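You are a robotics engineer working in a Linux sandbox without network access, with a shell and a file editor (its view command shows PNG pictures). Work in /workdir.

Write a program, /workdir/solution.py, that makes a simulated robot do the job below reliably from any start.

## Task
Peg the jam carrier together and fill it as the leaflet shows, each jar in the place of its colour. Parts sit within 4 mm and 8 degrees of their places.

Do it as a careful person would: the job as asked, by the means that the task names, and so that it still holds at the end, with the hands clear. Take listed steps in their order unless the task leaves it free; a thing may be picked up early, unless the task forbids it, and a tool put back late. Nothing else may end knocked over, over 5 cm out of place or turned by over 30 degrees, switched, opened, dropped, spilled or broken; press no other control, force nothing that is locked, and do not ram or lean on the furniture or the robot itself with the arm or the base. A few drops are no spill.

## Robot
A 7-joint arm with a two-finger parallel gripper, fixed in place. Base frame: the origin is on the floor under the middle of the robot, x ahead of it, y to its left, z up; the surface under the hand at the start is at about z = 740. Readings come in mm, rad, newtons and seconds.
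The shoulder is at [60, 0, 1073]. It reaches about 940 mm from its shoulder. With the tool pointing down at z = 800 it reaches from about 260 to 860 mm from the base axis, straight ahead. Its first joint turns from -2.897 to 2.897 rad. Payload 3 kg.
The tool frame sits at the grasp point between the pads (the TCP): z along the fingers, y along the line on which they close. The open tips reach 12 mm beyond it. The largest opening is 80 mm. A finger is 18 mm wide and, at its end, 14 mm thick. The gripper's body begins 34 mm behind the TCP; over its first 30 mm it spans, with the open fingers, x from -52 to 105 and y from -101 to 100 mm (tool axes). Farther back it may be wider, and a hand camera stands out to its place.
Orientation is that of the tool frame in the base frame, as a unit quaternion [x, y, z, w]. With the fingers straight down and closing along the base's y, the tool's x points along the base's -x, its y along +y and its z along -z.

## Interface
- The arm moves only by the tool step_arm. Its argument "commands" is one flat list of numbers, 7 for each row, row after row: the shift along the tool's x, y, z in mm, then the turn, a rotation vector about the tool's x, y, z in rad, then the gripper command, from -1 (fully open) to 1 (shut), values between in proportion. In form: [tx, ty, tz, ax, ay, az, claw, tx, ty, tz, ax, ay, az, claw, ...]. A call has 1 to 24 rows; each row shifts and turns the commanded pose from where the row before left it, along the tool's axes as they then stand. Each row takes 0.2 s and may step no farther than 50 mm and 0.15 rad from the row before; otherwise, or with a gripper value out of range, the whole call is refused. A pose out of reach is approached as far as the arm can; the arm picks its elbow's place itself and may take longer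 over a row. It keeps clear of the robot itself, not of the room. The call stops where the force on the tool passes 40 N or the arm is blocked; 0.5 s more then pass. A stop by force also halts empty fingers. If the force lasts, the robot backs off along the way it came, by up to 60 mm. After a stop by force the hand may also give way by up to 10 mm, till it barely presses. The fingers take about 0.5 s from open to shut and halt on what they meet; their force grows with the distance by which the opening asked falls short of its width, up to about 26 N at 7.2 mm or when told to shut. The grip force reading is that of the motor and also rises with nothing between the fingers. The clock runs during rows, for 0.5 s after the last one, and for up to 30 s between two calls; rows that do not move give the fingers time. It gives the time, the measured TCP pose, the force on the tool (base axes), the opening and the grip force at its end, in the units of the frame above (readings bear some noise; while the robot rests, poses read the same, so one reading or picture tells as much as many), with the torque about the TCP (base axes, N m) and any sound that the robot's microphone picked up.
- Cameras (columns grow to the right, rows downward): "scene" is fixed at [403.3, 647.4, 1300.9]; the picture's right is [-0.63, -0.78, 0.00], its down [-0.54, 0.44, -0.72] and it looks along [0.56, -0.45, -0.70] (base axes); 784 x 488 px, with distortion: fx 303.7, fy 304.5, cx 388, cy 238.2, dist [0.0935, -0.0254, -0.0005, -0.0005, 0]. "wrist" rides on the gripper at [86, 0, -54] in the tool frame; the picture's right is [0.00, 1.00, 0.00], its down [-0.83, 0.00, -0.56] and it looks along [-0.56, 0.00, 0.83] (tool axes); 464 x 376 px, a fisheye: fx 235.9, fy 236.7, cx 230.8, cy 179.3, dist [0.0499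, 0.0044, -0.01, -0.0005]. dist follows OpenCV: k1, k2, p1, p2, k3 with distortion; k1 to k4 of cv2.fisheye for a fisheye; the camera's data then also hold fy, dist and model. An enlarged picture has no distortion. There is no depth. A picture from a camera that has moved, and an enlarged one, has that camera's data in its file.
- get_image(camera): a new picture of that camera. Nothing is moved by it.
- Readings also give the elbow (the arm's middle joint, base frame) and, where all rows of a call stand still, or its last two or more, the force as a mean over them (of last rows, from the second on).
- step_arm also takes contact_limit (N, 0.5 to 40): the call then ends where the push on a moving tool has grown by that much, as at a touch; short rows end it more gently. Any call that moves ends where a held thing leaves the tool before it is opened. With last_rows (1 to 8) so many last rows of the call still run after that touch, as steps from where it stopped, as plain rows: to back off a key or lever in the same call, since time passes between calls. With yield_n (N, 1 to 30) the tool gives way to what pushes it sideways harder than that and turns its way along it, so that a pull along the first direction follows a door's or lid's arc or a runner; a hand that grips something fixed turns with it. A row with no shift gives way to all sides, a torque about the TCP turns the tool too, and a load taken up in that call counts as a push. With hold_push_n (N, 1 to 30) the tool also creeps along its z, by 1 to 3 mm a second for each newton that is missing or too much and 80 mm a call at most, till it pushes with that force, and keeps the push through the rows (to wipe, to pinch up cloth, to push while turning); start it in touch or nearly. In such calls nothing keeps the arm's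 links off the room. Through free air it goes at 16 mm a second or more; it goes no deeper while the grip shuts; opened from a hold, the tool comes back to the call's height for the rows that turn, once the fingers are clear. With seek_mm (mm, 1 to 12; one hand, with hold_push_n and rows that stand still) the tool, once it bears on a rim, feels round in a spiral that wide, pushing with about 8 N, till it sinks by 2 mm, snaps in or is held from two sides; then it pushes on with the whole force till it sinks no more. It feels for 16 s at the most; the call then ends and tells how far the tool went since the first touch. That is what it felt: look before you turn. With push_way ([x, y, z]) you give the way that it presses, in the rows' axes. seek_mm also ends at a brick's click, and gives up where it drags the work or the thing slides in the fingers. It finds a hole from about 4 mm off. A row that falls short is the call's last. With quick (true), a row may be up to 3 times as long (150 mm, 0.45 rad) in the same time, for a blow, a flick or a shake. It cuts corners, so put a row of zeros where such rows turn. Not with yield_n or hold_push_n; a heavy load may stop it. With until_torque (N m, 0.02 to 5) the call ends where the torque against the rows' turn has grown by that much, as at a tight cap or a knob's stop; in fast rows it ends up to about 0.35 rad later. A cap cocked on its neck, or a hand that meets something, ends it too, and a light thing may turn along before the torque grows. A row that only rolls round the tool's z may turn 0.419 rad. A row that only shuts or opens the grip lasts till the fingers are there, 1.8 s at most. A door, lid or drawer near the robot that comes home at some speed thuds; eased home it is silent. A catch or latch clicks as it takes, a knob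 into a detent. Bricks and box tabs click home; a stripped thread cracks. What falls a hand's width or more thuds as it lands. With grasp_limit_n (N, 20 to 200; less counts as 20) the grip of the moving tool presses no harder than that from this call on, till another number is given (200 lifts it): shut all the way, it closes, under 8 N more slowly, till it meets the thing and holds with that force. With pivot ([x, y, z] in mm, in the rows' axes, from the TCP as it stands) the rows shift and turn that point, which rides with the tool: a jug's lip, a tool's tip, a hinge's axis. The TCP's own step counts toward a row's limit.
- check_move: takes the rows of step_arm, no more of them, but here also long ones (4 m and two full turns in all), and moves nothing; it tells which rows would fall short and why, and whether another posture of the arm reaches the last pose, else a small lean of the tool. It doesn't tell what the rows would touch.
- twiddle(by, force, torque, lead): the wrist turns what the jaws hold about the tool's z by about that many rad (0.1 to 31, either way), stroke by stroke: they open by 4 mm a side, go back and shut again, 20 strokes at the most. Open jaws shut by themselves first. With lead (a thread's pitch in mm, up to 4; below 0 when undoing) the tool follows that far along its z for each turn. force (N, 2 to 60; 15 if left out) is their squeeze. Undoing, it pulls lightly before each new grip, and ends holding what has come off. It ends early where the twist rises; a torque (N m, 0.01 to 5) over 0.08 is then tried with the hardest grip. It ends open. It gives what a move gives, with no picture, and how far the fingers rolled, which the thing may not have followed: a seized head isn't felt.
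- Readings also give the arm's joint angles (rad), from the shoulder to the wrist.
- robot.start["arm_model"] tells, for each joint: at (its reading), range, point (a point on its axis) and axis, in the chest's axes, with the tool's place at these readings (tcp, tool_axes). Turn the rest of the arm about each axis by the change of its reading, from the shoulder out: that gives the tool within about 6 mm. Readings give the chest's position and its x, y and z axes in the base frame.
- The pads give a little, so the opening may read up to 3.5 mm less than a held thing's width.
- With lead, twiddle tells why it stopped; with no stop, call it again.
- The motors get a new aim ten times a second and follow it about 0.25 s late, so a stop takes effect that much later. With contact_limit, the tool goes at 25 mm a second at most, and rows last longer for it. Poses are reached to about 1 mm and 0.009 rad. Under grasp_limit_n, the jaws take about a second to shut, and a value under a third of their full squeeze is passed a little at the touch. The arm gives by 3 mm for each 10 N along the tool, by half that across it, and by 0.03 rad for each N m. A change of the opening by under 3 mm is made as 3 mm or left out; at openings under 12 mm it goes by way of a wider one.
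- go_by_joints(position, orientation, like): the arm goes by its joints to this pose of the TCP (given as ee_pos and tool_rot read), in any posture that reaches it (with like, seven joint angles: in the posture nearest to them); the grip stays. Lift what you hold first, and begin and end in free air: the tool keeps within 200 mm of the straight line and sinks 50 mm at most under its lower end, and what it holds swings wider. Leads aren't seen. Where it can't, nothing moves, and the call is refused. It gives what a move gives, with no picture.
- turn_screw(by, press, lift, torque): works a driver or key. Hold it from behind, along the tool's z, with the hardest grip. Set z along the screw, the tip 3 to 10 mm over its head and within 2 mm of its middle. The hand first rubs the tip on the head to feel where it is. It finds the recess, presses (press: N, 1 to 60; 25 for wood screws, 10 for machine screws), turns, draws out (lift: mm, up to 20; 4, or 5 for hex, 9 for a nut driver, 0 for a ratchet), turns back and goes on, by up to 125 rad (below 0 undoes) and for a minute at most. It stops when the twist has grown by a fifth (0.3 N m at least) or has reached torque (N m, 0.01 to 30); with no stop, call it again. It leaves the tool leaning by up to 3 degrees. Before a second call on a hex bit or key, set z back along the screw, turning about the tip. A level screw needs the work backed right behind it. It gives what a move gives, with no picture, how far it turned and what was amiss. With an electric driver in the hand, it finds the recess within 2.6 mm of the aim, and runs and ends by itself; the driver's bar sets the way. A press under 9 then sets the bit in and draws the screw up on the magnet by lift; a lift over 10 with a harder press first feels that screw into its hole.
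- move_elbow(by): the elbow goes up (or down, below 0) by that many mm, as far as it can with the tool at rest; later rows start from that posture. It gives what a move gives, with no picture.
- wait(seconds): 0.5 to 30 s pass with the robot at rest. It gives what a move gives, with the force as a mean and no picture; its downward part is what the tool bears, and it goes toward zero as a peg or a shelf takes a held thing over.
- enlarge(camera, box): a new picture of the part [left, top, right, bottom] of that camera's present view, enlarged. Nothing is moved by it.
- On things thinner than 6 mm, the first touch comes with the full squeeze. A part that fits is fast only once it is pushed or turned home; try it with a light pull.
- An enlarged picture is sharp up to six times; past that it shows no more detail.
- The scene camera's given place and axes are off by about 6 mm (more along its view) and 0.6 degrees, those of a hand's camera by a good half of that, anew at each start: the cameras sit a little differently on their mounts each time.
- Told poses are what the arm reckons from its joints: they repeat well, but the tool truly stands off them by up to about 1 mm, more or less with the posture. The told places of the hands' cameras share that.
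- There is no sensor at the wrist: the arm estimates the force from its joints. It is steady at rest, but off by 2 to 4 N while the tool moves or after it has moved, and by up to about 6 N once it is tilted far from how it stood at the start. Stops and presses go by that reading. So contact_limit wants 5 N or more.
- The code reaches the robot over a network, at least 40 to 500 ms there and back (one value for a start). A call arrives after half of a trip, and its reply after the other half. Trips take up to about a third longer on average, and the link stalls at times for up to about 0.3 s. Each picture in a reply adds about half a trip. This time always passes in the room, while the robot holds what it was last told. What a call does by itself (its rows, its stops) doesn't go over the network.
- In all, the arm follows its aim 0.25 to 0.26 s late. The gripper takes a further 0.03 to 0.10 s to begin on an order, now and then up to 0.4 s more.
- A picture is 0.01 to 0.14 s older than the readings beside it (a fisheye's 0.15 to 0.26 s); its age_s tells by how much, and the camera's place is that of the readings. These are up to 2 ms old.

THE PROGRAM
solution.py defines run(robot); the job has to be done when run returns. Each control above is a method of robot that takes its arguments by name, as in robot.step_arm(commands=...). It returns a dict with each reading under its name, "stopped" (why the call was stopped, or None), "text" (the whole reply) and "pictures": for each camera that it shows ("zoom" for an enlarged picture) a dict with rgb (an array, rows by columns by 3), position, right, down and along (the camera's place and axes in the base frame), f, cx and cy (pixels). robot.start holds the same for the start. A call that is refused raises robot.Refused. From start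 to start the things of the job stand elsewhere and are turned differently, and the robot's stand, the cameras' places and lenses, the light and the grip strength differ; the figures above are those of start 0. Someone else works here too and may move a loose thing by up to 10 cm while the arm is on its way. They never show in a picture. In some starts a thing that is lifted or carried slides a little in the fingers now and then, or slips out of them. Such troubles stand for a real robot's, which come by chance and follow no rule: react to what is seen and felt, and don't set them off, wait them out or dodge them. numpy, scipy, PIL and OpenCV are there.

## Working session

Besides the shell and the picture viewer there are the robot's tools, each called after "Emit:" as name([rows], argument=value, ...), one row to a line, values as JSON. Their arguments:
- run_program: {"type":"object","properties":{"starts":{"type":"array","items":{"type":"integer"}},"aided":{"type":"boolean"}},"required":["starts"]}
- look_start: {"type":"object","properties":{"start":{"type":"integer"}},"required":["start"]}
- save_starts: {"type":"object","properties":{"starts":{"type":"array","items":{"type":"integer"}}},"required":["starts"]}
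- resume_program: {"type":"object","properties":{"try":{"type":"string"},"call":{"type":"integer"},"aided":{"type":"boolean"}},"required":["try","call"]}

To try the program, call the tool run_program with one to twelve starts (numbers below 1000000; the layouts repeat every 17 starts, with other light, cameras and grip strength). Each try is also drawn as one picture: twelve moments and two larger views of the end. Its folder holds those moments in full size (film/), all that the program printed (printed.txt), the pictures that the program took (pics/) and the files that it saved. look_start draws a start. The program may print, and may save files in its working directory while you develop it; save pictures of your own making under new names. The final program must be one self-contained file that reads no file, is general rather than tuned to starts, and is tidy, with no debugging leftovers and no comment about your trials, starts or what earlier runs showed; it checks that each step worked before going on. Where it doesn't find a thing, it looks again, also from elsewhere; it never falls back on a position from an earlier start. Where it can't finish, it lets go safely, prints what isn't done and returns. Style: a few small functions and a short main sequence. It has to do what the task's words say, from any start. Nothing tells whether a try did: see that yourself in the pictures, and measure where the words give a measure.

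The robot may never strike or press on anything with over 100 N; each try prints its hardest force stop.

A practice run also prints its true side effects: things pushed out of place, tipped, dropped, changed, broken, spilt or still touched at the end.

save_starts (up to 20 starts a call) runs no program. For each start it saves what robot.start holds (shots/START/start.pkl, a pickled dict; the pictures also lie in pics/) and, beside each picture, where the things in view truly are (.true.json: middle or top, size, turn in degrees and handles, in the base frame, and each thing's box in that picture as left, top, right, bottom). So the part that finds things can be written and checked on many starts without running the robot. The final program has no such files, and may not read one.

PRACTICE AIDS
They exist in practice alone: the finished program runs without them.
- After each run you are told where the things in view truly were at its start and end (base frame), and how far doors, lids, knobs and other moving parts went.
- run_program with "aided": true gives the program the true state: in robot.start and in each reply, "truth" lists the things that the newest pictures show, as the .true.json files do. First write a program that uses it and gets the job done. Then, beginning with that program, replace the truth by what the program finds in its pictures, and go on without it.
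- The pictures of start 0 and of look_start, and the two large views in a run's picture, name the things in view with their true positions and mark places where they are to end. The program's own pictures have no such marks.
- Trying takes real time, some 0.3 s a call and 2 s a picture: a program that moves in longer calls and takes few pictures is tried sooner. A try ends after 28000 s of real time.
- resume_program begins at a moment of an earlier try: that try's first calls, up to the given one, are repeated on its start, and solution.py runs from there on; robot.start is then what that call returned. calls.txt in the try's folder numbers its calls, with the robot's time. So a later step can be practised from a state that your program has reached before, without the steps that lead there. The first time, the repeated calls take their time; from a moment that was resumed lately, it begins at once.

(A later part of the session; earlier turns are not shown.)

```bash
cd /workdir/dev; cat p2_view.py p3_arm.py
```

```text
# ---------------------------------------------------------------- pictures

class View:
    """An enlarged wrist picture, with the tool's pose at the time."""

    def __init__(self, picture, tool, opening, mount):
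        self.rgb = picture["rgb"]
        self.tones = np.sqrt(self.rgb.astype(np.float32) * 255)
        self.f, self.centre = picture["f"], np.array([picture["cx"], picture["cy"]])
        self.size = np.array(self.rgb.shape[1::-1])
        self.told, self.mount = told_pose(picture), mount
        self.tool, self.hand = tool, [(PALM, tool)] + hand_parts(tool, opening)[1:]

    @property
    def camera(self):
        return self.told @ self.mount.pose

    def project(self, points):
        local = apply(inv(self.camera), points)
        return self.centre + self.f * local[..., :2] / np.maximum(local[..., 2:], 1)

    def rays(self, pixels):
        flat = (np.asarray(pixels, float) - self.centre) / self.f
        return unit(np.insert(flat, 2, 1, axis=-1) @ self.camera[:3, :3].T)

    def at_height(self, pixels, height):
        rays, eye = self.rays(pixels), self.camera[:3, 3]
        return eye + rays * (TABLE + height - eye[2]) / np.minimum(rays[..., 2:], -0.05)

    def pixel_mm(self, point):
        return apply(inv(self.camera), point)[2] / self.f

    def shows(self, points, blockers=(), border=4):
        """Which of the points lie in the picture with nothing known in front of them."""
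        pixels, eye = self.project(points), self.camera[:3, 3]
        free = ((pixels > border) & (pixels < self.size - 1 - border)).all(-1)
        for shape, place in list(blockers) + self.hand:
            to_middle, ways = apply(place, shape.middle) - eye, unit(points - eye)
            near = free & (norm(np.cross(ways, to_middle), axis=1) < shape.radius)
            if near.any():
                free[near] = ~shape.hides(apply(inv(place), points[near]), apply(inv(place), eye))
        return free

    def outline(self, shape, place, blockers=(), most=5000):
        """The visible edge points of a shape, their pixels and the normals there."""
        thin = slice(None, None, len(shape.points) // (2 * most) + 1)
        points = apply(place, shape.points[thin])
        seen = self.shows(points, [(shape, place), *blockers]) & (points[:, 2] > TABLE - 3)
        points, pixels = points[seen], self.project(points[seen])
        along = self.project(points + 0.1 * shape.tangents[thin][seen] @ place[:3, :3].T) - pixels
        return points, pixels, unit(along)[:, ::-1] * (1, -1)

    def sample(self, image, pixels):
        grid = np.float32(pixels).reshape(len(pixels), -1, 2)
        values = cv2.remap(image, grid, None, cv2.INTER_LINEAR, borderMode=cv2.BORDER_REPLICATE)
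        return values.reshape(pixels.shape[:-1] + image.shape[2:])

    def without(self, things):
        """Which pixels show neither the hand nor any of the things."""
        free = np.ones(self.size[::-1], np.uint8)
        for shape, place in self.hand + [(thing.shape, thing.pose) for thing in things]:
            for piece in self.project(apply(place, shape.pieces)):
                cv2.fillConvexPoly(free, cv2.convexHull(np.int32(np.round(piece))), 0)
        return cv2.erode(free, np.ones((5, 5)), borderValue=0)

    def nearest_edges(self, pixels, normals, reach):
        """For each pixel: the offset along its normal to the likeliest edge, and that edge's strength."""
        steps = np.arange(-reach - 2, reach + 2.01, 0.5)
        along = (normals[:, ::-1] * (1, -1))[:, None, None] * np.array([-2, -1, 0, 1, 2])[:, None]
        grid = pixels[:, None, None] + steps[:, None, None] * normals[:, None, None] + along
        profile = self.sample(self.tones, grid).mean(2)
        slope = 2 * norm(gaussian_filter1d(profile, 1.4, axis=1, order=1), axis=-1)
        inner = slope[:, 1:-1]
        peaks = (inner >= slope[:, :-2]) & (inner > slope[:, 2:]) & (abs(steps[1:-1]) <= reach)
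        merit = peaks * np.minimum(inner, 20) * np.exp(-0.85 * (steps[1:-1] / reach) ** 2)
        best, rows = merit.argmax(1) + 1, np.arange(len(pixels))
        before, peak, after = (slope[rows, best + k] for k in (-1, 0, 1))
        fine = np.clip(0.25 * (before - after) / np.minimum(before - 2 * peak + after, -1e-6), -0.5, 0.5)
        return steps[best] + fine, peak * (merit.max(1) > 0)


def edge_maps(tones, spread):
    """For eight directions, how edge-like each pixel is across that direction (0 to 1), spread by some pixels."""
    smooth = cv2.GaussianBlur(tones, (0, 0), 0.9)
    gx, gy = cv2.Sobel(smooth, -1, 1, 0) / 8, cv2.Sobel(smooth, -1, 0, 1) / 8
    xx, xy, yy = (np.einsum("ijk,ijk->ij", a, b) for a, b in ((gx, gx), (gx, gy), (gy, gy)))
    slopes = [np.sqrt(abs(c * c * xx + 2 * c * s * xy + s * s * yy))
              for c, s, _ in np.float32([heading(k * np.pi / 8) for k in range(8)])]
    levels = [np.maximum(0, slopes[k] - 1.5 * slopes[k - 4]) ** 2 for k in range(8)]
    return np.array([cv2.dilate(cv2.GaussianBlur(level / (level + 12), (0, 0), 0.7), np.ones((2 * spread + 1,) * 2))
                     for level in levels])


def sector(normals):
    return np.round(bearing(normals.T) * 8 / np.pi).astype(int) % 8


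def told_pose(picture):
    axes = np.column_stack([picture["right"], picture["down"], picture["along"]])
    return pose(picture["position"], Rotation.from_matrix(axes).as_matrix())


def edge_planes(view, shape, place, blockers, reach, offset=0.0):
    """Pairs visible edge points with planes through the camera and the picture's edges."""
    points, pixels, normals = view.outline(shape, place, blockers)
    if len(points) < 4:
        return np.zeros((0, 3)), np.zeros((0, 3)), np.zeros(0), np.zeros(0)
    scale = view.pixel_mm(points.mean(0))
    steps, strength = view.nearest_edges(pixels + offset, normals, max(1.5, reach / scale))
    found = pixels + offset + normals * steps[:, None]
    planes = unit(np.cross(view.rays(found), view.rays(found + normals[:, ::-1] * (1, -1))))
    misses = ((points - view.camera[:3, 3]) * planes).sum(1)
    return points, planes, misses, np.clip((strength - 2) / 6, 0, 1)


def levers(points, planes, frame):
    """How the misses change as the points shift along, and turn about, the axes of a frame."""
    axes = frame[:3, :3]
    return np.hstack([planes @ axes, np.cross(points - frame[:3, 3], planes) @ axes])


def robust_step(jacobian, misses, weights, scale, spread, so_far):
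    """A least-squares step that ignores outliers and keeps the total within a prior spread."""
    prior, step = (1.0 / np.asarray(spread, float)) ** 2, np.zeros(len(spread))
    for widen in (4, 2, 1, 1, 1):
        trust = weights / (1 + ((misses + jacobian @ step) / (scale * widen)) ** 2)
        weighted = jacobian.T * trust
        step = -np.linalg.solve(weighted @ jacobian + np.diag(prior), weighted @ misses + prior * so_far)
    return step


def nudge(step):
    return shift(*step[:3]) @ turn(step[3:6])


STANDING = (20, 20, 1e-3, 1e-5, 1e-5, 0.3)


def fit(shape, place, views, blockers=(), spread=STANDING, frame=None, reaches=(3, 2, 1.2, 0.8)):
    """Refines a pose; the spread tells how freely it may move in the frame's axes.

    Returns the pose and the share of its visible edges that the pictures bear out.
    """
    frame = pose(place[:3, 3]) if frame is None else frame
    start, total = place, np.zeros(6)
    for reach in reaches:
        points, planes, misses, weights = map(np.concatenate, zip(
            *[edge_planes(view, shape, place, blockers, reach) for view in views]))
        if len(points) < 12:
            return start, 0.0
        jacobian = levers(points, planes, frame)
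        step = robust_step(jacobian, misses, weights, reach / 4, spread, total)
        total += step
        place = frame @ nudge(total) @ inv(frame) @ start
    tolerance = max(0.5, 0.8 * views[0].pixel_mm(place[:3, 3]))
    return place, weights[abs(misses + jacobian @ step) < tolerance].sum() / max(len(points), 80)


def slides(radius, step, first=X, second=Y):
    """Shifts on a grid within a disc."""
    line = np.arange(-(radius // step), radius // step + 1) * step
    return np.array([a * first + b * second for a in line for b in line if np.hypot(a, b) <= radius])


def search(shape, guesses, views, moves, step, blockers=(), most=200):
    """Tries each guessed pose with each shift; returns each guess at its best shift, best first."""
    scores, counts = np.zeros((len(guesses), len(moves))), np.full(len(guesses), 10)
    for view in views:
        maps = None
        for k, guess in enumerate(guesses):
            points, _, normals = view.outline(shape, guess, blockers, most)
            if len(points) < 8:
                continue
            if maps is None:
                maps = edge_maps(view.tones, int(np.clip(step / view.pixel_mm(points.mean(0)) / 2 + 0.3, 0, 8)))
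            pixels = np.clip(view.project(points + moves[:, None]) + 0.5, 0, view.size - 1).astype(int)
            scores[k] += maps[sector(normals), pixels[..., 1], pixels[..., 0]].sum(1)
            counts[k] += len(points)
    return [shift(*moves[scores[k].argmax()]) @ guesses[k] for k in np.argsort(-scores.max(1) / counts)]


def yawed(place, angles):
    """The pose turned on the spot about the vertical, by each of the angles."""
    spot = pose(place[:3, 3])
    return [spot @ turn(Z * angle) @ inv(spot) @ place for angle in angles]


def calibrate(mount, shape, place, views):
    """Finds how the wrist camera truly sits, from pictures of one standing shape; returns that shape's pose."""
    spread, total, start = (4, 4, 4, 0.008, 0.008, 0.008) + STANDING, np.zeros(12), place
    frame, error = pose(start[:3, 3]), mount.pose
    for slide, reach in ((16, 2), (6, 2), (0, 2), (0, 1.5), (0, 1), (0, 0.8)):
        rows = []
        for view in views:
            offset = 0.0
            if slide:
                rough = search(shape, [place], [view], slides(slide, 1.0), 1.0)[0]
                offset = view.project(apply(rough, shape.middle)) - view.project(apply(place, shape.middle))
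            points, planes, misses, weights = edge_planes(view, shape, place, (), reach, offset)
            jacobian = np.hstack([-levers(points, planes, view.camera), levers(points, planes, frame)])
            rows.append((jacobian, misses, weights / 4))
        total += robust_step(*map(np.concatenate, zip(*rows)), reach / (1.5 if slide else 4), spread, total)
        mount.pose, place = error @ nudge(total[:6]), frame @ nudge(total[6:]) @ inv(frame) @ start
    return place


# ---------------------------------------------------------------- the arm

FOREARM = 64.0
SWING = 2.25  # the first joint stays this side of the camera post


class Trouble(Exception):
    """A step did not go as planned."""


def tool_pose(reading):
    return pose(reading["ee_pos"], Rotation.from_quat(reading["tool_rot"]).as_matrix())


class Kinematics:
    """The arm's joint model, to tell beforehand which poses it reaches well."""

    def __init__(self, start):
        model = start["arm_model"]
        chest = pose(start["chest position"], np.transpose(start["chest axes"]))
        self.at, self.limits = np.array(model["at"]), np.array(model["range"]).T
        self.limits[:, 0] = np.clip(self.limits[:, 0], -SWING, SWING)
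        self.points, self.axes = apply(chest, model["point"]), unit(np.array(model["axis"]) @ chest[:3, :3].T)
        self.tool, self.shoulder = tool_pose(start), self.points[0]

    def forward(self, joints):
        """Tool poses for rows of joint angles, with each joint's point and axis."""
        motion, points, axes = np.tile(np.eye(4), (len(joints), 1, 1)), [], []
        for point, axis, angles in zip(self.points, self.axes, (joints - self.at).T):
            points.append(motion[:, :3, :3] @ point + motion[:, :3, 3])
            axes.append(motion[:, :3, :3] @ axis)
            hinge = np.tile(np.eye(4), (len(joints), 1, 1))
            hinge[:, :3, :3] = Rotation.from_rotvec(angles[:, None] * axis).as_matrix()
            hinge[:, :3, 3] = point - hinge[:, :3, :3] @ point
            motion = motion @ hinge
        return motion @ self.tool, np.stack(points, 1), np.stack(axes, 1)

    def solve(self, tools, like=None):
        """Elbow-up joint angles for tool poses, and the strain of each: 0 is easy, inf is out of reach."""
        tools = np.array(tools)
        joints = np.tile([0, 0.2, 0, 2.0, 0, 1.0, 0] if like is None else like, (len(tools), 1))
        if like is None:
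            joints[:, 0] = bearing((tools[:, :3, 3] - 200 * tools[:, :3, 2] - self.shoulder).T)
            twist = np.arctan2(-tools[:, 1, 0] - tools[:, 0, 1], tools[:, 1, 1] - tools[:, 0, 0])
            middle = self.limits[:, 6].mean()
            joints[:, 6] = middle + wrap(joints[:, 0] - twist - middle)
        for _ in range(25):
            reached, points, axes = self.forward(joints)
            error = np.hstack([(tools - reached)[:, :3, 3] / 300, Rotation.from_matrix(
                tools[:, :3, :3] @ reached[:, :3, :3].transpose(0, 2, 1)).as_rotvec()])
            columns = np.concatenate([np.cross(axes, reached[:, None, :3, 3] - points) / 300, axes], -1)
            stiffness = np.diag([1, 1, 30, 1, 1, 1, 1]) * 0.002
            pull = columns @ error[..., None] - (0.004 * joints * np.eye(7)[2])[..., None]
            step = np.linalg.solve(columns @ columns.transpose(0, 2, 1) + stiffness, pull)[..., 0]
            joints = np.clip(joints + np.clip(step, -0.4, 0.4), *self.limits)
        room = np.minimum(joints - self.limits[0], self.limits[1] - joints)
        room[:, 3] = np.minimum(room[:, 3] + 0.06, joints[:, 3] - 0.5)
        strain = (np.clip(1 - room / 0.45, 0, 1) ** 2).sum(1) + 0.1 * joints[:, 4] ** 2
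        return joints, np.where((norm(error, axis=1) < 0.006) & (room.min(1) > 0.08), strain, np.inf)

    def forearm(self, joints):
        """Centres of balls, FOREARM in radius, that hold the wrist and the forearm."""
        _, points, axes = self.forward(joints)
        wrist, across, back = points[:, 5], axes[:, 5], unit(points[:, 3] - points[:, 5])
        return np.stack([wrist + side * across + along * back
                         for side, along in product((-60, 0, 60), (0, 80, 170, 260))], 1)


class Arm:
    """Moves the tool along straight lines, keeps track of its aim and takes wrist pictures."""

    def __init__(self, robot):
        self.robot, self.reading = robot, robot.start
        self.kinematics = Kinematics(robot.start)
        self.aim, self.opening = self.tool, 80.0
        self.lens = robot.start["pictures"]["wrist"]
        self.camera = inv(self.tool) @ told_pose(self.lens)
        self.mount = SimpleNamespace(pose=pose())

    @property
    def tool(self):
        return tool_pose(self.reading)

    @property
    def width(self):
        return self.reading["grip_width"]

    @property
    def joints(self):
        return np.array(self.reading["joint angles"])

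    def follow(self, poses, pace=30.0, swing=0.12, **options):
        """Runs through poses, at most so many mm and rad a row; returns why it stopped, or None."""
        rows, here, claw = [], self.aim, 1 - self.opening / 40
        for goal in poses:
            count = int(max(norm((goal - here)[:3, 3]) / pace, norm(rotvec(inv(here) @ goal)) / swing)) + 1
            for way in [blend(here, goal, (k + 1) / count) for k in range(count)]:
                step, here = inv(here) @ way, way
                rows.append((way, [*step[:3, 3], *rotvec(step), claw]))
        for first in range(0, len(rows), 24):
            batch = rows[first:first + 24]
            self.reading = self.robot.step_arm(commands=[float(n) for _, row in batch for n in row], **options)
            self.aim = batch[-1][0]
            if self.reading["stopped"] or norm((self.aim - self.tool)[:3, 3]) > 12:
                self.aim = self.tool
                return self.reading["stopped"] or "it fell short"
        return None

    def go(self, *poses, **options):
        stopped = self.follow(poses, **options)
        if stopped:
            raise Trouble(f"the arm stopped: {stopped}")

    def swing(self, goal, joints):
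        """Goes by the joints to a pose in free air, in stages if it is far round."""
        stages = np.linspace(self.joints, joints, int(abs(joints - self.joints)[:6].max() / 0.9) + 2)[1:]
        for tool, like in zip([*self.kinematics.forward(stages)[0][:-1], goal], stages):
            quaternion = Rotation.from_matrix(tool[:3, :3]).as_quat()
            try:
                self.reading = self.robot.go_by_joints(
                    position=tool[:3, 3].tolist(), orientation=quaternion.tolist(), like=like.tolist())
            except self.robot.Refused as refusal:
                raise Trouble(f"a pose was refused: {refusal}")
            self.aim = self.tool if self.reading["stopped"] else tool
            if self.reading["stopped"]:
                raise Trouble(f"the arm stopped: {self.reading['stopped']}")

    def jaws(self, opening, **options):
        self.opening = float(np.clip(opening, 0, 80))
        self.follow([self.aim], **options)
        return self.width

    def rest(self):
        self.reading = self.robot.wait(seconds=0.5)
        return np.array(self.reading["wrist_force"])

    def picture(self, points=None, margin=10):
        """An enlarged wrist picture that holds the points, as far as the lens allows, or the widest one."""
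        self.rest()
        local = np.array([X, Y, -X, -Y]) if points is None else apply(inv(self.tool @ self.camera), points)
        angle = np.arctan2(norm(local[:, :2], axis=1), local[:, 2])[:, None]
        pixels = unit(local[:, :2]) * angle * (1 + self.lens["dist"][0] * angle ** 2) * self.lens["f"]
        low, high = np.clip([pixels.min(0) - margin, pixels.max(0) + margin], -170, 170)
        half = max(*(high - low) / 2, 36)
        middle = np.clip((low + high) / 2, half - 170, 170 - half) + (self.lens["cx"], self.lens["cy"])
        frame = [int(n) for n in (*middle - half, *middle + half)]
        picture = self.robot.enlarge(camera="wrist", box=frame)["pictures"]["zoom"]
        return View(picture, self.tool, self.width, self.mount)
```

```bash
cd /workdir/dev; cat p4_cell.py p5_find.py p6_plan.py
```

```text
# ---------------------------------------------------------------- moving among the things

def gaps(shape, places, things, far=30.0):
    """For each pose of the shape and each thing: the distance between them, up to far."""
    result, backs = np.full((len(places), len(things)), far), inv(places)
    middles, low, high = places[:, :3, :3] @ shape.middle + places[:, :3, 3], *shape.bounds
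    for j, thing in enumerate(things):
        points = apply(thing.pose, thing.shape.skin)
        apart = np.maximum(points.min(0) - middles, middles - points.max(0)).max(1)
        for i in np.flatnonzero(apart < shape.radius + far):
            local = apply(backs[i], points)
            near = local[((local > low - far) & (local < high + far)).all(1)]
            if len(near):
                result[i, j] = min(far, shape.depth(near).min())
        inside = thing.shape.depth(apply(inv(thing.pose), middles)) < 0
        result[inside, j] = -far
    return result


def above_table(shape, places):
    return (places[:, 2, :3] @ shape.corners.T).min(1) + places[:, 2, 3] - TABLE


class Cell:
    """The arm together with what is known of the things on the table."""

    def __init__(self, robot):
        self.arm = Arm(robot)
        self.things, self.facing, self.sweeps = [], None, 0
        self.carrier = self.site = self.outline = None
        self.held = self.pinch = self.grip = None

    def all(self, kind):
        return [thing for thing in self.things if thing.kind is kind]

    def others(self, *leave_out):
        return [thing for thing in self.things if thing not in leave_out and not thing.lost]

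    def blockers(self, *leave_out):
        if self.held:
            self.held.pose = self.arm.tool @ inv(self.grip)
        return [(thing.shape, thing.pose) for thing in self.others(*leave_out)]

    def on_known_table(self, shape, places):
        """Whether the shape, at each pose, lies within the outline of all that stood on the table."""
        corners = np.array([apply(place, shape.corners)[:, :2] for place in places])
        return (corners @ self.outline[:, :2].T + self.outline[:, 2] < 0).all((1, 2))

    def room(self, tools, joints, opening, things, far=30.0):
        """For each tool pose: how far the arm stays from each thing and, last, from the table."""
        parts = [(shape, tools @ place) for shape, place in hand_parts(pose(), opening)]
        result = np.min([np.column_stack([gaps(*part, things, far), above_table(*part)]) for part in parts], 0)
        balls = self.arm.kinematics.forearm(joints)
        for j, thing in enumerate(things):
            if balls[..., 2].min() < apply(thing.pose, thing.shape.corners)[:, 2].max() + FOREARM + far:
                reach = KDTree(apply(thing.pose, thing.shape.skin)).query(balls, distance_upper_bound=100)[0]
                result[:, j] = np.minimum(result[:, j], reach.min(1) - FOREARM)
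        result[:, -1] = np.minimum(result[:, -1], balls[..., 2].min(1) - FOREARM - TABLE - 10)
        return result

    def is_clear(self, joints, margin):
        """Whether the arm and its load pass through rows of joint angles, well over the table."""
        tools, things = self.arm.kinematics.forward(joints)[0], self.others(self.held)
        if self.held:
            places = tools @ inv(self.grip)
            if min(above_table(self.held.shape, places).min() - 55,
                   gaps(self.held.shape, places, things).min(initial=30)) < margin:
                return False
        room = self.room(tools, joints, self.arm.width, things)
        return min(room.min(), room[:, -1].min() - 55) > margin

    def travel(self, goal):
        """Goes up, across at the lowest clear height and down to a pose in free air."""
        arm, solve = self.arm, self.arm.kinematics.solve
        levels = min(arm.aim[2, 3], goal[2, 3]) + np.arange(0, 400, 20)
        starts, ends = ([shift(z=max(0, level - tool[2, 3])) @ tool for level in levels] for tool in (arm.aim, goal))
        (firsts, _), (lasts, strain) = solve(starts, arm.joints), solve(ends, solve([goal])[0][0])
        for start, end, first, last in zip(*(np.array(a)[strain < np.inf] for a in (starts, ends, firsts, lasts))):
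            sweep = abs(last - first) @ (700, 600, 400, 450, 250, 300, 200)
            if self.is_clear(np.linspace(first, last, int(sweep / 30) + 2), min(22, 4 + sweep / 10)):
                if start[2, 3] > arm.aim[2, 3]:
                    arm.go(start)
                arm.swing(end, last)
                if end[2, 3] > goal[2, 3]:
                    arm.go(goal)
                return
        raise Trouble("there is no clear way")

    def look_at(self, point, distance, headings=np.arange(12) * np.pi / 6, slants=(34, 20, 48), subject=None):
        """Brings the camera to face a point from a clear pose that is easy to reach."""
        arm = self.arm
        cameras = np.array([shift(*point) @ turn(Z * way) @ turn(Y * -rad(slant)) @ DOWN @ QUARTER
                            @ shift(z=-distance) for way, slant in product(headings, slants)])
        tools = cameras @ inv(arm.camera)
        joints, costs = arm.kinematics.solve(tools)
        costs += 0.4 * (np.arange(len(tools)) % len(slants)) + 0.15 * norm(joints - arm.joints, axis=1)
        costs[self.room(tools, joints, arm.width, self.others(self.held)).min(1) < 22] = np.inf
        if subject:
            points = apply(subject.pose, subject.shape.corners)
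            for thing, k in product(self.others(self.held, subject), np.flatnonzero(costs < np.inf)):
                back = inv(thing.pose)
                costs[k] += 4 * thing.shape.hides(apply(back, points), apply(back, cameras[k, :3, 3])).mean()
        if costs.min() == np.inf:
            raise Trouble("there is no place to look from")
        self.travel(tools[costs.argmin()])


# ---------------------------------------------------------------- finding things

class Chart:
    """Several pictures flattened onto level planes, to scan a stretch of table for shapes."""
    STEP = 4

    def __init__(self, views, centre, radius):
        self.views, line = views, np.arange(-radius, radius, self.STEP / 2, dtype=np.float32)
        self.grid = np.dstack([*np.meshgrid(centre[0] + line, centre[1] + line), np.zeros((len(line),) * 2)])
        self.flat = {}

    def flattened(self, height):
        """For each picture: the pixels on a level, with eight edge maps and a map of dark spots."""
        if height not in self.flat:
            self.flat[height] = []
            for view in self.views:
                pixels = np.float32(view.project(self.grid + (TABLE + height) * Z))
                maps = edge_maps(view.sample(view.tones, pixels), 1)[:, ::2, ::2]
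                pixels = pixels[::2, ::2]
                dark = cv2.GaussianBlur(view.sample(darkness(view), pixels), (0, 0), 1.0)
                self.flat[height].append((pixels, np.float16([*maps, dark])))
        return self.flat[height]

    def layer(self, height, masks):
        total, count = 0.1, 0.4
        for view, mask, (pixels, maps) in zip(self.views, masks, self.flattened(height)):
            free = np.float32(view.sample(mask, pixels))
            total, count = total + maps * free, count + free
        return np.pad(total / count, ((0, 0), (60, 60), (60, 60)))

    def scan(self, shape, rest, known, count):
        """Scores and poses of the likeliest places for a shape that lies so, where no known thing is."""
        points, tangents = landmarks(shape, rest)
        masks = [view.without([thing for thing in known if thing.shape is not LEAFLET]) for view in self.views]
        layers = {height: self.layer(height, masks) for height in np.unique(points[:, 2])}
        size = len(self.grid) // 2
        best, angles = np.zeros((2, size, size), np.float32)
        for yaw in np.arange(0, 2 * np.pi, self.STEP / max(norm(points[:, :2], axis=1).max(), 0.1)):
            cells = np.round(apply(turn(Z * yaw), points) / self.STEP).astype(int) + 60
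            maps = np.where(tangents.any(1), sector(apply(turn(Z * (yaw + np.pi / 2)), tangents)), 8)
            score = np.zeros_like(best)
            for (x, y, _), height, k in zip(cells, points[:, 2], maps):
                score += layers[height][k, y:y + size, x:x + size] / len(points)
            angles[score > best], best = yaw, np.maximum(best, score)
        peaks = np.argwhere((best == cv2.dilate(best, np.ones((7, 7)))) & (best > 0.3))
        found = []
        for y, x in peaks[np.argsort(-best[tuple(peaks.T)])]:
            place = on_table(*self.grid[2 * y, 2 * x, :2], angles[y, x]) @ rest
            middle = apply(place, shape.middle)
            if len(found) < count and norm(middle[:2]) < 1020 and all(
                    thing.shape.depth(apply(inv(thing.pose), middle)) > 3 for thing in known):
                found.append((best[y, x], place))
        return found


def darkness(view):
    """How much darker each brown pixel is than its surroundings (0 to 1)."""
    red, green, _ = np.log(cv2.GaussianBlur(np.float32(view.rgb), (0, 0), 0.8) + 4).transpose(2, 0, 1)
    disc = cv2.getStructuringElement(cv2.MORPH_ELLIPSE, (25, 25))
    return np.clip(cv2.morphologyEx(green, cv2.MORPH_BLACKHAT, disc) / 0.7, 0, 1) * (red - green > 0.25)


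def landmarks(shape, rest, most=100):
    """Points to scan for, with their edge's direction: level edges that show from above, or a peg's dark core."""
    if shape is PEG:
        points, tangents = apply(rest, np.outer([10, 22, 34, 46], Z)), np.zeros((4, 3))
    else:
        points, tangents = apply(rest, shape.points), shape.tangents @ rest[:3, :3].T
        seen = ~shape.hides(apply(inv(rest), points + 0.3 * Z), apply(inv(rest), 1e6 * Z))
        keep = np.flatnonzero(seen & (abs(tangents[:, 2]) < 0.01) & (points[:, 2] > 4))
        keep = keep[::len(keep) // most + 1]
        points, tangents = points[keep], tangents[keep]
    points[:, 2] = np.round(points[:, 2] / 6) * 6
    return points, tangents


# ---------------------------------------------------------------- choosing grips and places

HOVER = 60.0
Option = namedtuple("Option", "cost place in_way")
Plan = namedtuple("Plan", "cost start grip end in_way")


def lifting(place):
    return [shift(z=height) @ place for height in (HOVER, 25, 0)]


def entering(kind, seat):
    """The poses of a part on its route to a seat, and those that the hand takes as it leaves."""
    path = [blend(a, b, share) for a, b in zip(kind.route, kind.route[1:])
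            for share in np.linspace(0, 1, int(norm((a - b)[:3, 3]) / 28) + 1, endpoint=False)]
    return [seat @ way for way in path] + lifting(seat)


def rate(cell, kind, paths, things, movable=()):
    """For each of the kind's grips, the best path: its cost, where it ends and the things in the hand's way."""
    paths, options = np.array(paths), []
    fixed = np.array([thing not in movable for thing in things] + [True])
    margins = np.array([0.5 if thing.kind is TROUGHS else 5 for thing in things] + [0.8])
    tools = np.array([paths @ grip.pose for grip in kind.grips])
    joints, strains = cell.arm.kinematics.solve(tools.reshape(-1, 4, 4))
    joints, strains = joints.reshape(tools.shape[:3] + (7,)), strains.reshape(tools.shape[:3]).max(2)
    for grip, ways, postures, strain in zip(kind.grips, tools, joints, strains):
        best = Option(np.inf, None, [])
        for k in np.argsort(strain):
            if strain[k] < best.cost:
                spare = cell.room(ways[k], postures[k], grip.width + GAPE, things, 20.0).min(0) - margins
                in_way = [thing for thing, room in zip(things, spare) if room <= 0]
                cost = strain[k] + 1.5 * (1 - np.clip(spare[:-1], 0, 15).min(initial=15) / 15) ** 2 + 3 * len(in_way)
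                if (spare[fixed] > 0).all() and cost < best.cost:
                    best = Option(cost, paths[k, -1], in_way)
        options.append(best)
    return options


def rate_lifting(cell, kind, place, things, movable=()):
    return rate(cell, kind, [lifting(place @ spin) for spin in kind.turns], things, movable)


def cheapest(kind, takes, puts):
    """The best plan to take a part and to put it somewhere in one and the same grip."""
    return min((Plan(grip.cost + take.cost + put.cost, take.place, grip, put.place, take.in_way + put.in_way)
                for grip, take, put in zip(kind.grips, takes, puts)), key=lambda plan: plan.cost)


def free_spots(cell, thing):
    """Poses on open table, clear of the carrier's site and easy to reach, the best first."""
    kind, shoulder = thing.kind, cell.arm.kinematics.shoulder[:2]
    yaws = np.arange(0, 2 * np.pi / len(kind.turns), np.pi / 4)
    places = np.array([on_table(*spot, bearing(spot - shoulder) + yaw) for yaw in yaws
                       for spot in (cell.site.pose[:3, 3] + slides(560, 35))[:, :2]
                       if 320 < norm(spot - shoulder) < 700])
    places = places[cell.on_known_table(kind.shape, places)]
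    room = gaps(kind.shape, places, cell.others(thing) + [Thing(TROUGHS, cell.site.pose, ELBOW_ROOM)], 70.0)
    room = np.minimum(room[:, :-1].min(1), room[:, -1] + 25 * (room[:, -1] > 5))
    spots = places[:, :2, 3]
    merit = room - abs(norm(spots - shoulder, axis=1) - 500) / 8 - norm(spots - thing.middle[:2], axis=1) / 40
    return places[[k for k in np.argsort(-merit) if room[k] > 14]]


def plan_aside(cell, thing, movable, onward=None):
    """A plan to stand a thing on a free spot; onward rates its grips for what is to follow from there."""
    kind, things, plans = thing.kind, cell.others(thing), []
    takes = rate_lifting(cell, kind, thing.pose, things, movable)
    for place in free_spots(cell, thing)[:40] if min(take.cost for take in takes) < np.inf else ():
        puts = rate_lifting(cell, kind, place, things + [cell.site])
        plan = cheapest(kind, takes, puts)
        plan = plan._replace(cost=plan.cost + (cheapest(kind, puts, onward).cost if onward else 0))
        plans += [plan] if plan.cost < np.inf else []
        if len(plans) == 8:
            break
    if not plans:
        raise Trouble(f"I find no way to shift the {kind.name}")
    return min(plans, key=lambda plan: plan.cost)


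def choose_site(cell):
    """Where to build: at the trough, or as near as gives the arm reach and room at both ends."""
    start, shoulder = cell.carrier.pose, cell.arm.kinematics.shoulder[:2]
    places = np.array([start] + [on_table(*spot, bearing(spot - shoulder) + rad(yaw - 90)) for yaw in (-14, -7, 0, 7, 14)
                                 for spot in (start[:3, 3] + slides(220, 20))[:, :2]])
    spots = places[:, :2, 3] - shoulder
    askew = abs(wrap(bearing(places[:, :2, 0].T) + np.pi / 2 - bearing(spots.T)))
    off = abs(norm(spots, axis=1) - 520)
    costs = 2.0 * (np.arange(len(places)) > 0) + norm((places - start)[:, :2, 3], axis=1) / 200 + askew + off / 150
    good = (askew < rad(24)) & (off < 125) & cell.on_known_table(FOOTING, places)
    places, costs, things = places[good], costs[good], cell.others(cell.carrier)
    loose = np.array([thing.kind in LOOSE for thing in things])
    footing, elbow = (gaps(shape, places, things, 10.0) for shape in (FOOTING, ELBOW_ROOM))
    costs += (footing[:, loose] < 6).sum(1) + 0.4 * (elbow[:, loose] < 4).sum(1)
    costs[np.minimum(footing[:, ~loose] - 4, elbow[:, ~loose]).min(1) <= 0] = np.inf
    if costs.min(initial=np.inf) == np.inf:
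        raise Trouble("there is no room to build the carrier")
    return Thing(TROUGHS, places[costs.argmin()], FINISHED)


def obstructs(cell, thing):
    """Whether a loose thing stands on the site, or so near it that it could not be taken later."""
    if gaps(FOOTING, cell.site.pose[None], [thing])[0, 0] < 6:
        return True
    return norm(thing.middle - cell.site.middle) < 330 and \
        min(take.cost for take in rate_lifting(cell, thing.kind, thing.pose, [cell.site])) == np.inf
```

```bash
cd /workdir/dev; cat p7_look.py p8_main.py hooks.py build.sh
```

```text
# ---------------------------------------------------------------- keeping track of things

SURE = 0.55


def refit(shape, place, views, blockers, guesses, moves, step, **options):
    """Fits a shape where it is expected and where a search puts it; the search has to do clearly better."""
    stay = fit(shape, place, views, blockers, **options)
    jump = max((fit(shape, guess, views, blockers, **options)
                for guess in search(shape, guesses, views, moves, step, blockers)[:2]), key=lambda found: found[1])
    return jump if jump[1] > stay[1] + 0.06 else stay


def refit_standing(shape, place, views, blockers, radius=10):
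    """Fits a shape that stands on the table near a pose; a peg may face any way."""
    angles = rad(np.arange(0, 180, 12)) if shape is PEG else [0] if shape is JAR else np.arange(-4, 5) * 2 / shape.radius
    if shape is PEG and place[2, 2] < 0.5:
        angles = rad(np.arange(-30, 31, 6))
    step = radius / 7
    return refit(shape, place, views, blockers, yawed(place, angles), slides(radius, step), step)


def confirm(cell, thing, views, radius=10):
    """Corrects a standing thing's pose from pictures; returns whether they show it."""
    place, score = refit_standing(thing.shape, thing.pose, views, cell.blockers(thing), radius)
    if score > SURE:
        thing.pose = place
    return score > SURE


def detect(cell, chart, kind, count, shape=None):
    """Up to so many poses of things of a kind that the chart shows and that are not yet known."""
    shape, known, found = shape or kind.shape, cell.others(cell.held), []
    for rest, enough in zip(kind.rests, (0.36, 0.48, 0.48)):
        tries = []
        for merit, place in chart.scan(shape, rest, known, 2 * count + 4) if len(found) < count else ():
            views = [view for view in chart.views if view.shows(apply(place, shape.corners[::3])).any()]
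            if views:
                place, score = refit_standing(shape, place, views, [(thing.shape, thing.pose) for thing in known])
                tries.append((merit * score, place))
        for score, place in sorted(tries, key=lambda found: -found[0]):
            if score > enough and len(found) < count and gaps(shape, place[None], known).min(initial=0) > -4:
                found.append(place)
                known.append(Thing(kind, place, shape))
    return found


def blue_bearing(cell):
    """The bearing of the blue end boards, from the scene camera's first picture, or None."""
    picture = cell.arm.robot.start["pictures"]["scene"]
    hue, saturation, value = cv2.split(cv2.cvtColor(cv2.GaussianBlur(picture["rgb"], (0, 0), 1), cv2.COLOR_RGB2HSV))
    pixels = np.argwhere((hue > 85) & (hue < 115) & (saturation > 50) & (value > 25))[:, ::-1]
    points = View(picture, cell.arm.tool, 0, SimpleNamespace(pose=pose())).at_height(pixels, 80)
    points = points[abs(norm(points[:, :2], axis=1) - 600) < 350]
    return bearing(np.median(points, 0) - cell.arm.kinematics.shoulder) if len(points) > 40 else None


def sweep(cell):
    """Takes pictures over the whole table, from other places each time, and charts them."""
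    arm, views = cell.arm, []
    out, slant, offset = ((385, 28, 0), (560, 14, 12), (470, 24, -8))[cell.sweeps % 3]
    bearings = rad(np.arange(110, -111, -24)) if cell.facing is None else cell.facing + rad(np.arange(48, -49, -24) + offset)
    cell.sweeps += 1
    for way in bearings:
        camera = on_table(*arm.kinematics.shoulder[:2], way) @ shift(out, 0, 420) @ turn(Y * -rad(slant)) @ DOWN @ QUARTER
        if arm.kinematics.solve([camera @ inv(arm.camera)])[1][0] < np.inf:
            cell.travel(camera @ inv(arm.camera))
            views.append(arm.picture())
    return views


def chart_of(views):
    centres = np.array([view.at_height(view.centre, 0) for view in views])
    return Chart(views, (centres.min(0) + centres.max(0)) / 2, 760)


def find_fixtures(cell, chart):
    """Finds the trough, the rack with its parts and the leaflet; returns whether all are there."""
    cell.things, shoulder = [], cell.arm.kinematics.shoulder
    for kind in (TROUGHS, RACKS):
        cell.things += [Thing(kind, place) for place in detect(cell, chart, kind, 1)]
    if len(cell.things) < 2:
        return False
    cell.carrier, rack = cell.things
    if cell.carrier.pose[:3, 0] @ heading(bearing(cell.carrier.middle - shoulder) - rad(135)) < 0:
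        cell.carrier.pose = cell.carrier.pose @ ENDS[1]
    parts = joined([(kind.shape, slot) for kind, slot in RACKED])
    rack.pose = max((fit(parts, rack.pose @ end, chart.views) for end in ENDS), key=lambda found: found[1])[0]
    cell.things += [Thing(kind, rack.pose @ slot) for kind, slot in RACKED]
    guesses = [on_table(*cell.carrier.middle[:2], bearing(cell.carrier.middle - shoulder) - np.pi / 2)
               @ shift(x, y) @ turn(Z * rad(yaw)) for x in (-200, 0, 200) for y in (120, 280) for yaw in range(-40, 41, 2)]
    place = search(LEAFLET, guesses, chart.views, slides(130, 7), 7, most=100)[0]
    place, score = fit(LEAFLET, place, chart.views, reaches=(8, 6, 4, 3, 2))
    cell.things.append(Thing(LEAFLETS, place))
    cell.facing = bearing(apply(rack.pose, (-62, 0, 0)) - shoulder) - rad(38)
    return score > 0.45


def calibrate_camera(cell):
    """Looks at the trough from four sides, to learn how the wrist camera sits; returns the pictures."""
    trough, views = cell.carrier, []
    way = bearing(trough.middle - cell.arm.kinematics.shoulder)
    for side, distance, slant in ((0, 380, 20), (1.6, 330, 34), (-1.6, 330, 34), (0, 260, 10)):
        cell.look_at(trough.middle, distance, way + side * np.array([1, 0.7]), (slant, slant - 10, slant + 10))
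        views.append(cell.arm.picture(apply(trough.pose, TROUGH.corners)))
    trough.pose = calibrate(cell.arm.mount, TROUGH, trough.pose, views)
    return views


def name_colours(cell, views):
    """Tells the jars apart by their lids: purple is the bluest, orange the least blue."""
    def blueness(jar):
        points = apply(jar.pose, slides(18, 3) + 66 * Z)
        _, green, blue = np.concatenate([view.sample(view.rgb, view.project(points))[
            view.shows(points, cell.blockers(jar))] for view in views]).mean(0)
        return blue / green

    for k, jar in enumerate(sorted(cell.all(JARS), key=blueness)):
        jar.colour = ("orange", "red", "purple")[k // 2]


def survey(cell):
    """Finds everything on the table; pegs that are hidden for now are marked as lost."""
    blue, views = blue_bearing(cell), []
    cell.facing = None if blue is None else blue - rad(38)
    while not find_fixtures(cell, chart_of(views := views + sweep(cell))):
        if cell.sweeps == 3:
            raise Trouble("I cannot find the trough, the rack and the leaflet")
        cell.facing = None if cell.sweeps == 2 else cell.facing
    close = calibrate_camera(cell)
    for thing in cell.others(cell.carrier):
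        confirm(cell, thing, views)
    while True:
        chart = chart_of(views)
        for kind, count in ((BLOCKS, 1), (JARS, 6), (HANDLES, 1), (PEGS, 6)):
            cell.things += [Thing(kind, place) for place in detect(cell, chart, kind, count - len(cell.all(kind)))]
        if len(cell.all(JARS)) == 6 and cell.all(HANDLES) and (len(cell.all(PEGS)) == 6 or cell.sweeps > 1):
            break
        if cell.sweeps > 3:
            raise Trouble("I cannot find all the jars and the handle")
        views = views[-5:] + sweep(cell)
    name_colours(cell, views + close)
    corners = np.concatenate([apply(thing.pose, thing.shape.corners) for thing in cell.things])
    cell.outline = ConvexHull(corners[:, :2]).equations
    for _ in range(6 - len(cell.all(PEGS))):
        cell.things.append(Thing(PEGS, cell.all(RACKS)[0].pose))
        cell.things[-1].lost = True


def refind(cell, thing):
    """Searches for a lost thing, first around where it was last and then over the whole table."""
    thing.lost, spot, views = True, np.append(thing.middle[:2], TABLE), []
    way = bearing(spot - cell.arm.kinematics.shoulder)
    for side in (0, 1.3, -1.3):
        with suppress(Trouble):
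            cell.look_at(spot, 360, way + side + np.array([0, 0.4, -0.4]), (25, 15, 38))
            views.append(cell.arm.picture())
    for attempt in range(3):
        chart = chart_of(views[:3] + sweep(cell)) if attempt or not views else Chart(views, spot, 300)
        found = detect(cell, chart, thing.kind, 1, thing.shape)
        if found:
            thing.pose, thing.lost = found[0], False
            return
    raise Trouble(f"I cannot find the {thing.kind.name}")


def locate(cell, thing):
    """Takes a close look at a thing, and searches for it if it is not where it was."""
    for _ in range(3):
        if thing.lost:
            refind(cell, thing)
        slants = (45, 35, 25) if thing.kind is PEGS else (30, 18, 42)
        cell.look_at(thing.middle, 250 + 0.6 * thing.shape.radius, slants=slants, subject=thing)
        if confirm(cell, thing, [cell.arm.picture(apply(thing.pose, thing.shape.corners), 22)]):
            return
        thing.lost = True
    raise Trouble(f"I cannot make out the {thing.kind.name}")


IN_HAND = (3, 0.6, 3, 0.02, 0.1, 0.02)


def watch_hand(cell, view):
    """Corrects the grip for how the held part truly sits, or has slid, between the fingers."""
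    part, tool = cell.held, view.tool
    place = tool @ inv(cell.grip)
    guesses = [tool @ turn(Y * angle) @ inv(cell.grip) for angle in np.linspace(-0.25, 0.25, 17)]
    place, score = refit(part.shape, place, [view], cell.blockers(part), guesses,
                         slides(9, 1, tool[:3, 0], tool[:3, 2]), 1, spread=IN_HAND, frame=tool)
    if score < 0.35:
        raise Trouble(f"the {part.kind.name} does not sit in the fingers as it should")
    part.pose, cell.grip = place, inv(place) @ tool


def watch(cell):
    """Measures the held part and the carrier in one picture, and returns that picture."""
    view, carrier = cell.arm.picture(), cell.carrier
    if cell.held:
        watch_hand(cell, view)
    place, score = refit_standing(carrier.shape, carrier.pose, [view], cell.blockers(carrier))
    if score < 0.4:
        raise Trouble("the carrier is not where it was")
    carrier.pose = place
    return view


# ---------------------------------------------------------------- handling

def apart(shape, a, b):
    """How far any corner of a shape is apart between two poses."""
    return norm(apply(a, shape.corners) - apply(b, shape.corners), axis=1).max()


def close_on(cell, thing, grip):
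    """Lowers the open fingers round a thing and grips it."""
    arm, tool = cell.arm, thing.pose @ grip.pose
    arm.go(shift(z=25) @ tool)
    stopped = arm.follow([tool], pace=5, contact_limit=8)
    if stopped or abs(arm.jaws(0) - grip.width + 1) > 4:
        withdraw(cell)
        raise Trouble(f"the fingers missed the {thing.kind.name}")
    cell.held, cell.grip = thing, grip.pose


def withdraw(cell):
    """Opens the fingers and takes them straight up."""
    arm = cell.arm
    if cell.held:
        cell.held.pose, cell.held = arm.tool @ inv(cell.grip), None
    arm.jaws(cell.pinch.width + GAPE)
    arm.go(shift(z=20) @ arm.aim, pace=6)
    arm.go(shift(z=HOVER - 20) @ arm.aim)


def pick(cell, thing, plan):
    """Hovers over a thing, makes sure that it is still there, and lifts it."""
    arm, thing.pose, cell.pinch = cell.arm, plan.start, plan.grip
    arm.jaws(plan.grip.width + GAPE)
    cell.travel(shift(z=HOVER) @ plan.start @ plan.grip.pose)
    view = arm.picture(apply(thing.pose, thing.shape.corners), 20)
    thing.pose, score = fit(thing.shape, thing.pose, [view], cell.blockers(thing))
    if score < 0.45:
        thing.pose = plan.start
        raise Trouble(f"the {thing.kind.name} is not where it was")
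    close_on(cell, thing, plan.grip)
    arm.go(shift(z=20) @ arm.aim, pace=6)
    arm.go(shift(z=HOVER - 20) @ arm.aim, pace=15)


def put_down(cell, place):
    """Stands the held thing on the table."""
    arm, thing = cell.arm, cell.held
    cell.travel(shift(z=HOVER + 20) @ place @ cell.grip)
    watch_hand(cell, arm.picture())
    arm.go(shift(z=25) @ place @ cell.grip)
    arm.go(shift(z=5) @ place @ cell.grip, pace=5, contact_limit=8)
    arm.follow([shift(z=-0.4) @ place @ cell.grip], pace=2, contact_limit=6)
    withdraw(cell)
    thing.pose = place


def movable(cell, waiting):
    return [thing for thing in cell.things if thing.kind in LOOSE and thing not in waiting]


def set_aside(cell, thing, waiting=(), onward=None):
    """Stands a thing on a free spot, or first does so with a thing that is in the way of that."""
    locate(cell, thing)
    plan = plan_aside(cell, thing, movable(cell, waiting), onward)
    if plan.in_way:
        set_aside(cell, plan.in_way[0], (*waiting, thing))
    else:
        pick(cell, thing, plan)
        put_down(cell, plan.end)


def fetch(cell, thing, paths):
    """Picks a thing up in a grip that suits one of the paths, and returns where that path ends."""
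    kind = thing.kind
    for _ in range(8):
        locate(cell, thing)
        things = cell.others(thing)
        puts = rate(cell, kind, paths, things, movable(cell, ()))
        plan = cheapest(kind, rate_lifting(cell, kind, thing.pose, things, movable(cell, ())), puts)
        if min(put.cost for put in puts) == np.inf:
            raise Trouble(f"the hand cannot get to the place of the {kind.name}")
        if plan.cost == np.inf:
            set_aside(cell, thing, onward=puts)
        elif plan.in_way:
            set_aside(cell, plan.in_way[0], (thing,))
        else:
            pick(cell, thing, plan)
            return plan.end
    raise Trouble(f"I cannot get at the {kind.name}")


def advance(cell, target, limit):
    """Brings the held part to a pose in the carrier's frame, correcting by sight; returns how far off it stays."""
    arm, part = cell.arm, cell.held
    for _ in range(3):
        aim = cell.carrier.pose @ target @ cell.grip @ inv(arm.tool) @ arm.aim
        stopped = arm.follow([aim], pace=5, contact_limit=limit)
        watch(cell)
        miss = apart(part.shape, part.pose, cell.carrier.pose @ target)
        if miss < 1.2 or stopped:
            break
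    return miss


def insert(cell, seat):
    """Takes the held part along its route into a seat, and backs it out again if it does not go."""
    route = [seat @ way for way in cell.held.kind.route]
    cell.travel(cell.carrier.pose @ route[0] @ cell.grip)
    watch(cell)
    cell.arm.go(cell.carrier.pose @ route[0] @ cell.grip)
    for done, target in enumerate(route[1:], 1):
        if advance(cell, target, 10) > 3:
            cell.arm.go(*[cell.carrier.pose @ way @ cell.grip for way in route[done - 1::-1]], pace=10)
            raise Trouble(f"the {cell.held.kind.name} did not go in")


def seat_error(cell, kind, seat, view):
    """How far a part that should be in a seat is off it, by one picture."""
    place = cell.carrier.pose @ seat
    found, score = fit(kind.shape, place, [view], cell.blockers(), (3, 3, 3, 0.04, 0.04, 0.04))
    return apart(kind.shape, place, found) if score > 0.4 else np.inf


def install(cell, kind, colour, seats):
    """One step of the leaflet: fetches the handiest part of a kind and seats it."""
    carrier = cell.carrier

    def effort(thing):
        takes = rate_lifting(cell, kind, thing.pose, cell.others(thing), movable(cell, ()))
        distance = norm(thing.middle - apply(carrier.pose @ seats[0], kind.shape.middle))
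        return 99 * thing.lost + min(20, *(take.cost for take in takes)) + distance / 100

    part = min((thing for thing in cell.all(kind) if thing.colour == colour), key=effort)
    start = carrier.pose
    seat = inv(start) @ fetch(cell, part, [entering(kind, start @ seat) for seat in seats])
    insert(cell, seat)
    withdraw(cell)
    view = watch(cell)
    cell.things.remove(part)
    error = seat_error(cell, kind, seat, view)
    carrier.shape = joined([(carrier.shape, pose()), (kind.shape, seat)])
    return error


def make_room(cell):
    """Clears a site on which the arm can work at both ends of the trough, and puts the trough there."""
    cell.site = cell.site or choose_site(cell)
    while in_way := [thing for thing in movable(cell, ()) if not thing.lost and obstructs(cell, thing)]:
        set_aside(cell, min(in_way, key=lambda thing: -thing.shape.bounds[1, 2]))
    if apart(TROUGH, cell.carrier.pose, cell.site.pose) > 5:
        put_down(cell, fetch(cell, cell.carrier, [lifting(cell.site.pose)]))
        locate(cell, cell.carrier)
        cell.site.pose = cell.carrier.pose


def recover(cell):
    """After a mishap: frees the hand, and notes a thing that has slipped out of it."""
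    arm, thing = cell.arm, cell.held
    if thing and arm.width < cell.pinch.width / 2:
        thing.pose, thing.lost, cell.held = arm.tool @ inv(cell.grip), True, None
    if cell.held:
        things = cell.others(thing)
        number = [grip is cell.pinch for grip in thing.kind.grips].index(True)
        for place in free_spots(cell, thing)[:40]:
            put = rate_lifting(cell, thing.kind, place, things)[number]
            if put.cost < np.inf:
                return put_down(cell, put.place)


def persist(cell, step, *arguments):
    """Does a step, and tries it again after a mishap."""
    for attempts_left in range(5, -1, -1):
        try:
            return step(cell, *arguments)
        except Trouble as trouble:
            print(f"{trouble}; trying again")
            if not attempts_left:
                raise
            recover(cell)


def run(robot):
    cell = Cell(robot)
    survey(cell)
    persist(cell, make_room)
    for step in STEPS:
        persist(cell, install, *step)

# ---- DEV ONLY: logging
G=globals(); T0=time.time(); CELL=[None]; NC=[0]; KINDS={k.name:k for k in (TROUGHS,BOARDS,JARS,HANDLES,RACKS,BLOCKS,LEAFLETS,SHORTS,LONGS,PEGS)}
LAST={}
def log(*a): print(*a,flush=True)
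def f1(a): return '['+' '.join('%.1f'%x for x in a)+']'
def hook(name,before=None,after=None):
    f=G[name]
    def g(*a,**k):
        s=before(*a,**k) if before else None
        r=f(*a,**k)
        if after: after(s,r,*a,**k)
        return r
    G[name]=g
def _fit(s,r,shape,place,views,*a,**k): LAST['v']=views[0]; LAST['fit']=r[1]
hook('fit',None,_fit)
def _refit(s,r,*a,**k): LAST['s']=r[1]; LAST['p']=r[0]
hook('refit',None,_refit)
def _confirm(s,r,cell,thing,views,*a):
    if len(views)==1: log('  look',thing.kind.name,thing.colour,f1(rel(s,LAST['p'])),'%.2f'%LAST['s'],'#%d'%draw(views[0],[(thing.shape,LAST['p'])],'look'))
hook('confirm',lambda c,t,*a:t.pose,_confirm)
hook('pick',lambda c,t,p:log('PICK',t.kind.name,t.colour,'grip',[g is p.grip for g in t.kind.grips].index(True),'cost %.1f'%p.cost,'at',f1(t.middle[:2]),'call',NC[0]))
def _close(cell,t,g):
    log('  hover %.2f'%LAST['fit'],'#%d'%draw(LAST['v'],[(t.shape,t.pose)],'hover'))
hook('close_on',_close,lambda s,r,c,*a:log('  width %.1f'%c.arm.width))
hook('put_down',lambda c,p:log(' PUT at',f1(p[:2,3])))
def _wh(s,r,cell,v): LAST['hand']='hand %s %.2f'%(f1(rel(cell.grip,cell.pinch.pose)),LAST['s'])
def _wh2(cell,v):
    try: _WH(cell,v)
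    except Trouble: log('  hand %.2f'%LAST['s'],'#%d'%draw(v,[(cell.held.shape,LAST['p'])],'badhand')); raise
    _wh(0,0,cell,v)
    if sys._getframe(1).f_code.co_name!='watch': log('  ',LAST['hand'],'#%d'%draw(v,[(cell.held.shape,cell.held.pose)],'hand'))
_WH=watch_hand; watch_hand=_wh2
_W=watch
def watch(cell,*a):
    old=cell.carrier.pose; LAST['hand']=''
    try: v=_W(cell,*a)
    except Trouble: log('  carrier %.2f'%LAST['s'],'#%d'%draw(LAST['v'],[(cell.carrier.shape,old)],'bad')); raise
    h=cell.held; r=cell.arm.reading
    log('  ',LAST['hand'],'car',f1(rel(old,cell.carrier.pose)[[0,1,5]]),'%.2f'%LAST['s'],'at',f1(rel(cell.carrier.pose@LAST['seat'],h.pose)) if h else '','F',f1(r['wrist_force']),'#%d'%draw(v,[(cell.carrier.shape,cell.carrier.pose)]+([(h.shape,h.pose)] if h else []),'watch'))
    return v
hook('insert',lambda c,seat,*a:LAST.update(seat=seat))
hook('seat_error',None,lambda s,r,*a:log('  seat error %.1f (%.2f)'%(r,LAST['fit'])))
hook('refind',lambda c,t:log('REFIND',t.kind.name),lambda s,r,c,t:log('  found',f1(rel(pose(),t.pose))))
hook('choose_site',None,lambda s,r,c:log('site',f1(rel(c.carrier.pose,r.pose))))
hook('survey',None,lambda s,r,c:log('survey',c.sweeps,[t.kind.name[:3]+t.colour[:1]+'?'*t.lost for t in c.things[7:]],'mount',f1(rel(pose(),c.arm.mount.pose))))
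_F=Arm.follow
def _follow(self,*a,**k):
    r=_F(self,*a,**k)
    if r: log('  stop:',r[:90],f1(self.reading['wrist_force']),'call',NC[0])
    return r
Arm.follow=_follow
def save(cell,tag):
    a=cell.arm; cur={k:v for k,v in a.__dict__.items() if k not in('robot','kinematics','reading','lens')}; cur['mount']=a.mount.pose
    pickle.dump(dict(arm=cur,things=[(t.kind.name,t.pose,t.colour,t.lost) for t in cell.things],site=cell.site.pose if cell.site else None,
        rest={k:v for k,v in cell.__dict__.items() if k in('facing','sweeps','outline')},seated=list(LAST.get('seated',[])),call=NC[0]),open(f'state{tag}.pkl','wb'))
def _persist(cell,step,*a):
    n=LAST['n']=LAST.get('n',-1)+1; save(cell,n); log('== STEP',n,a[0].name if a else step.__name__,'call',NC[0],'real %d'%(time.time()-T0),'clock %d'%cell.arm.reading['clock'])
def _persisted(s,r,cell,step,*a):
    if a and isinstance(a[0],Kind): LAST.setdefault('seated',[]).append((a[0].name,LAST['seat']))
hook('persist',_persist,_persisted)
class Counting:
    def __init__(s,r): s.r=r; s.start=r.start; s.Refused=r.Refused
    def __getattr__(s,n):
        f=getattr(s.r,n)
        def g(**k):
            NC[0]+=1; r=f(**k)
            if r.get('truth'): LAST['truth']=r['truth']
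            return r
        return g
_RUN=run
def run(robot):
    try: _RUN(Counting(robot))
    except Exception: traceback.print_exc(file=sys.stdout)
    log('END real %d'%(time.time()-T0),'calls',NC[0])
cd /workdir/dev; cat p[1-8]_*.py > clean.py; cat clean.py dbg.py > core.py; cat core.py hooks.py $1 > ../solution.py
```

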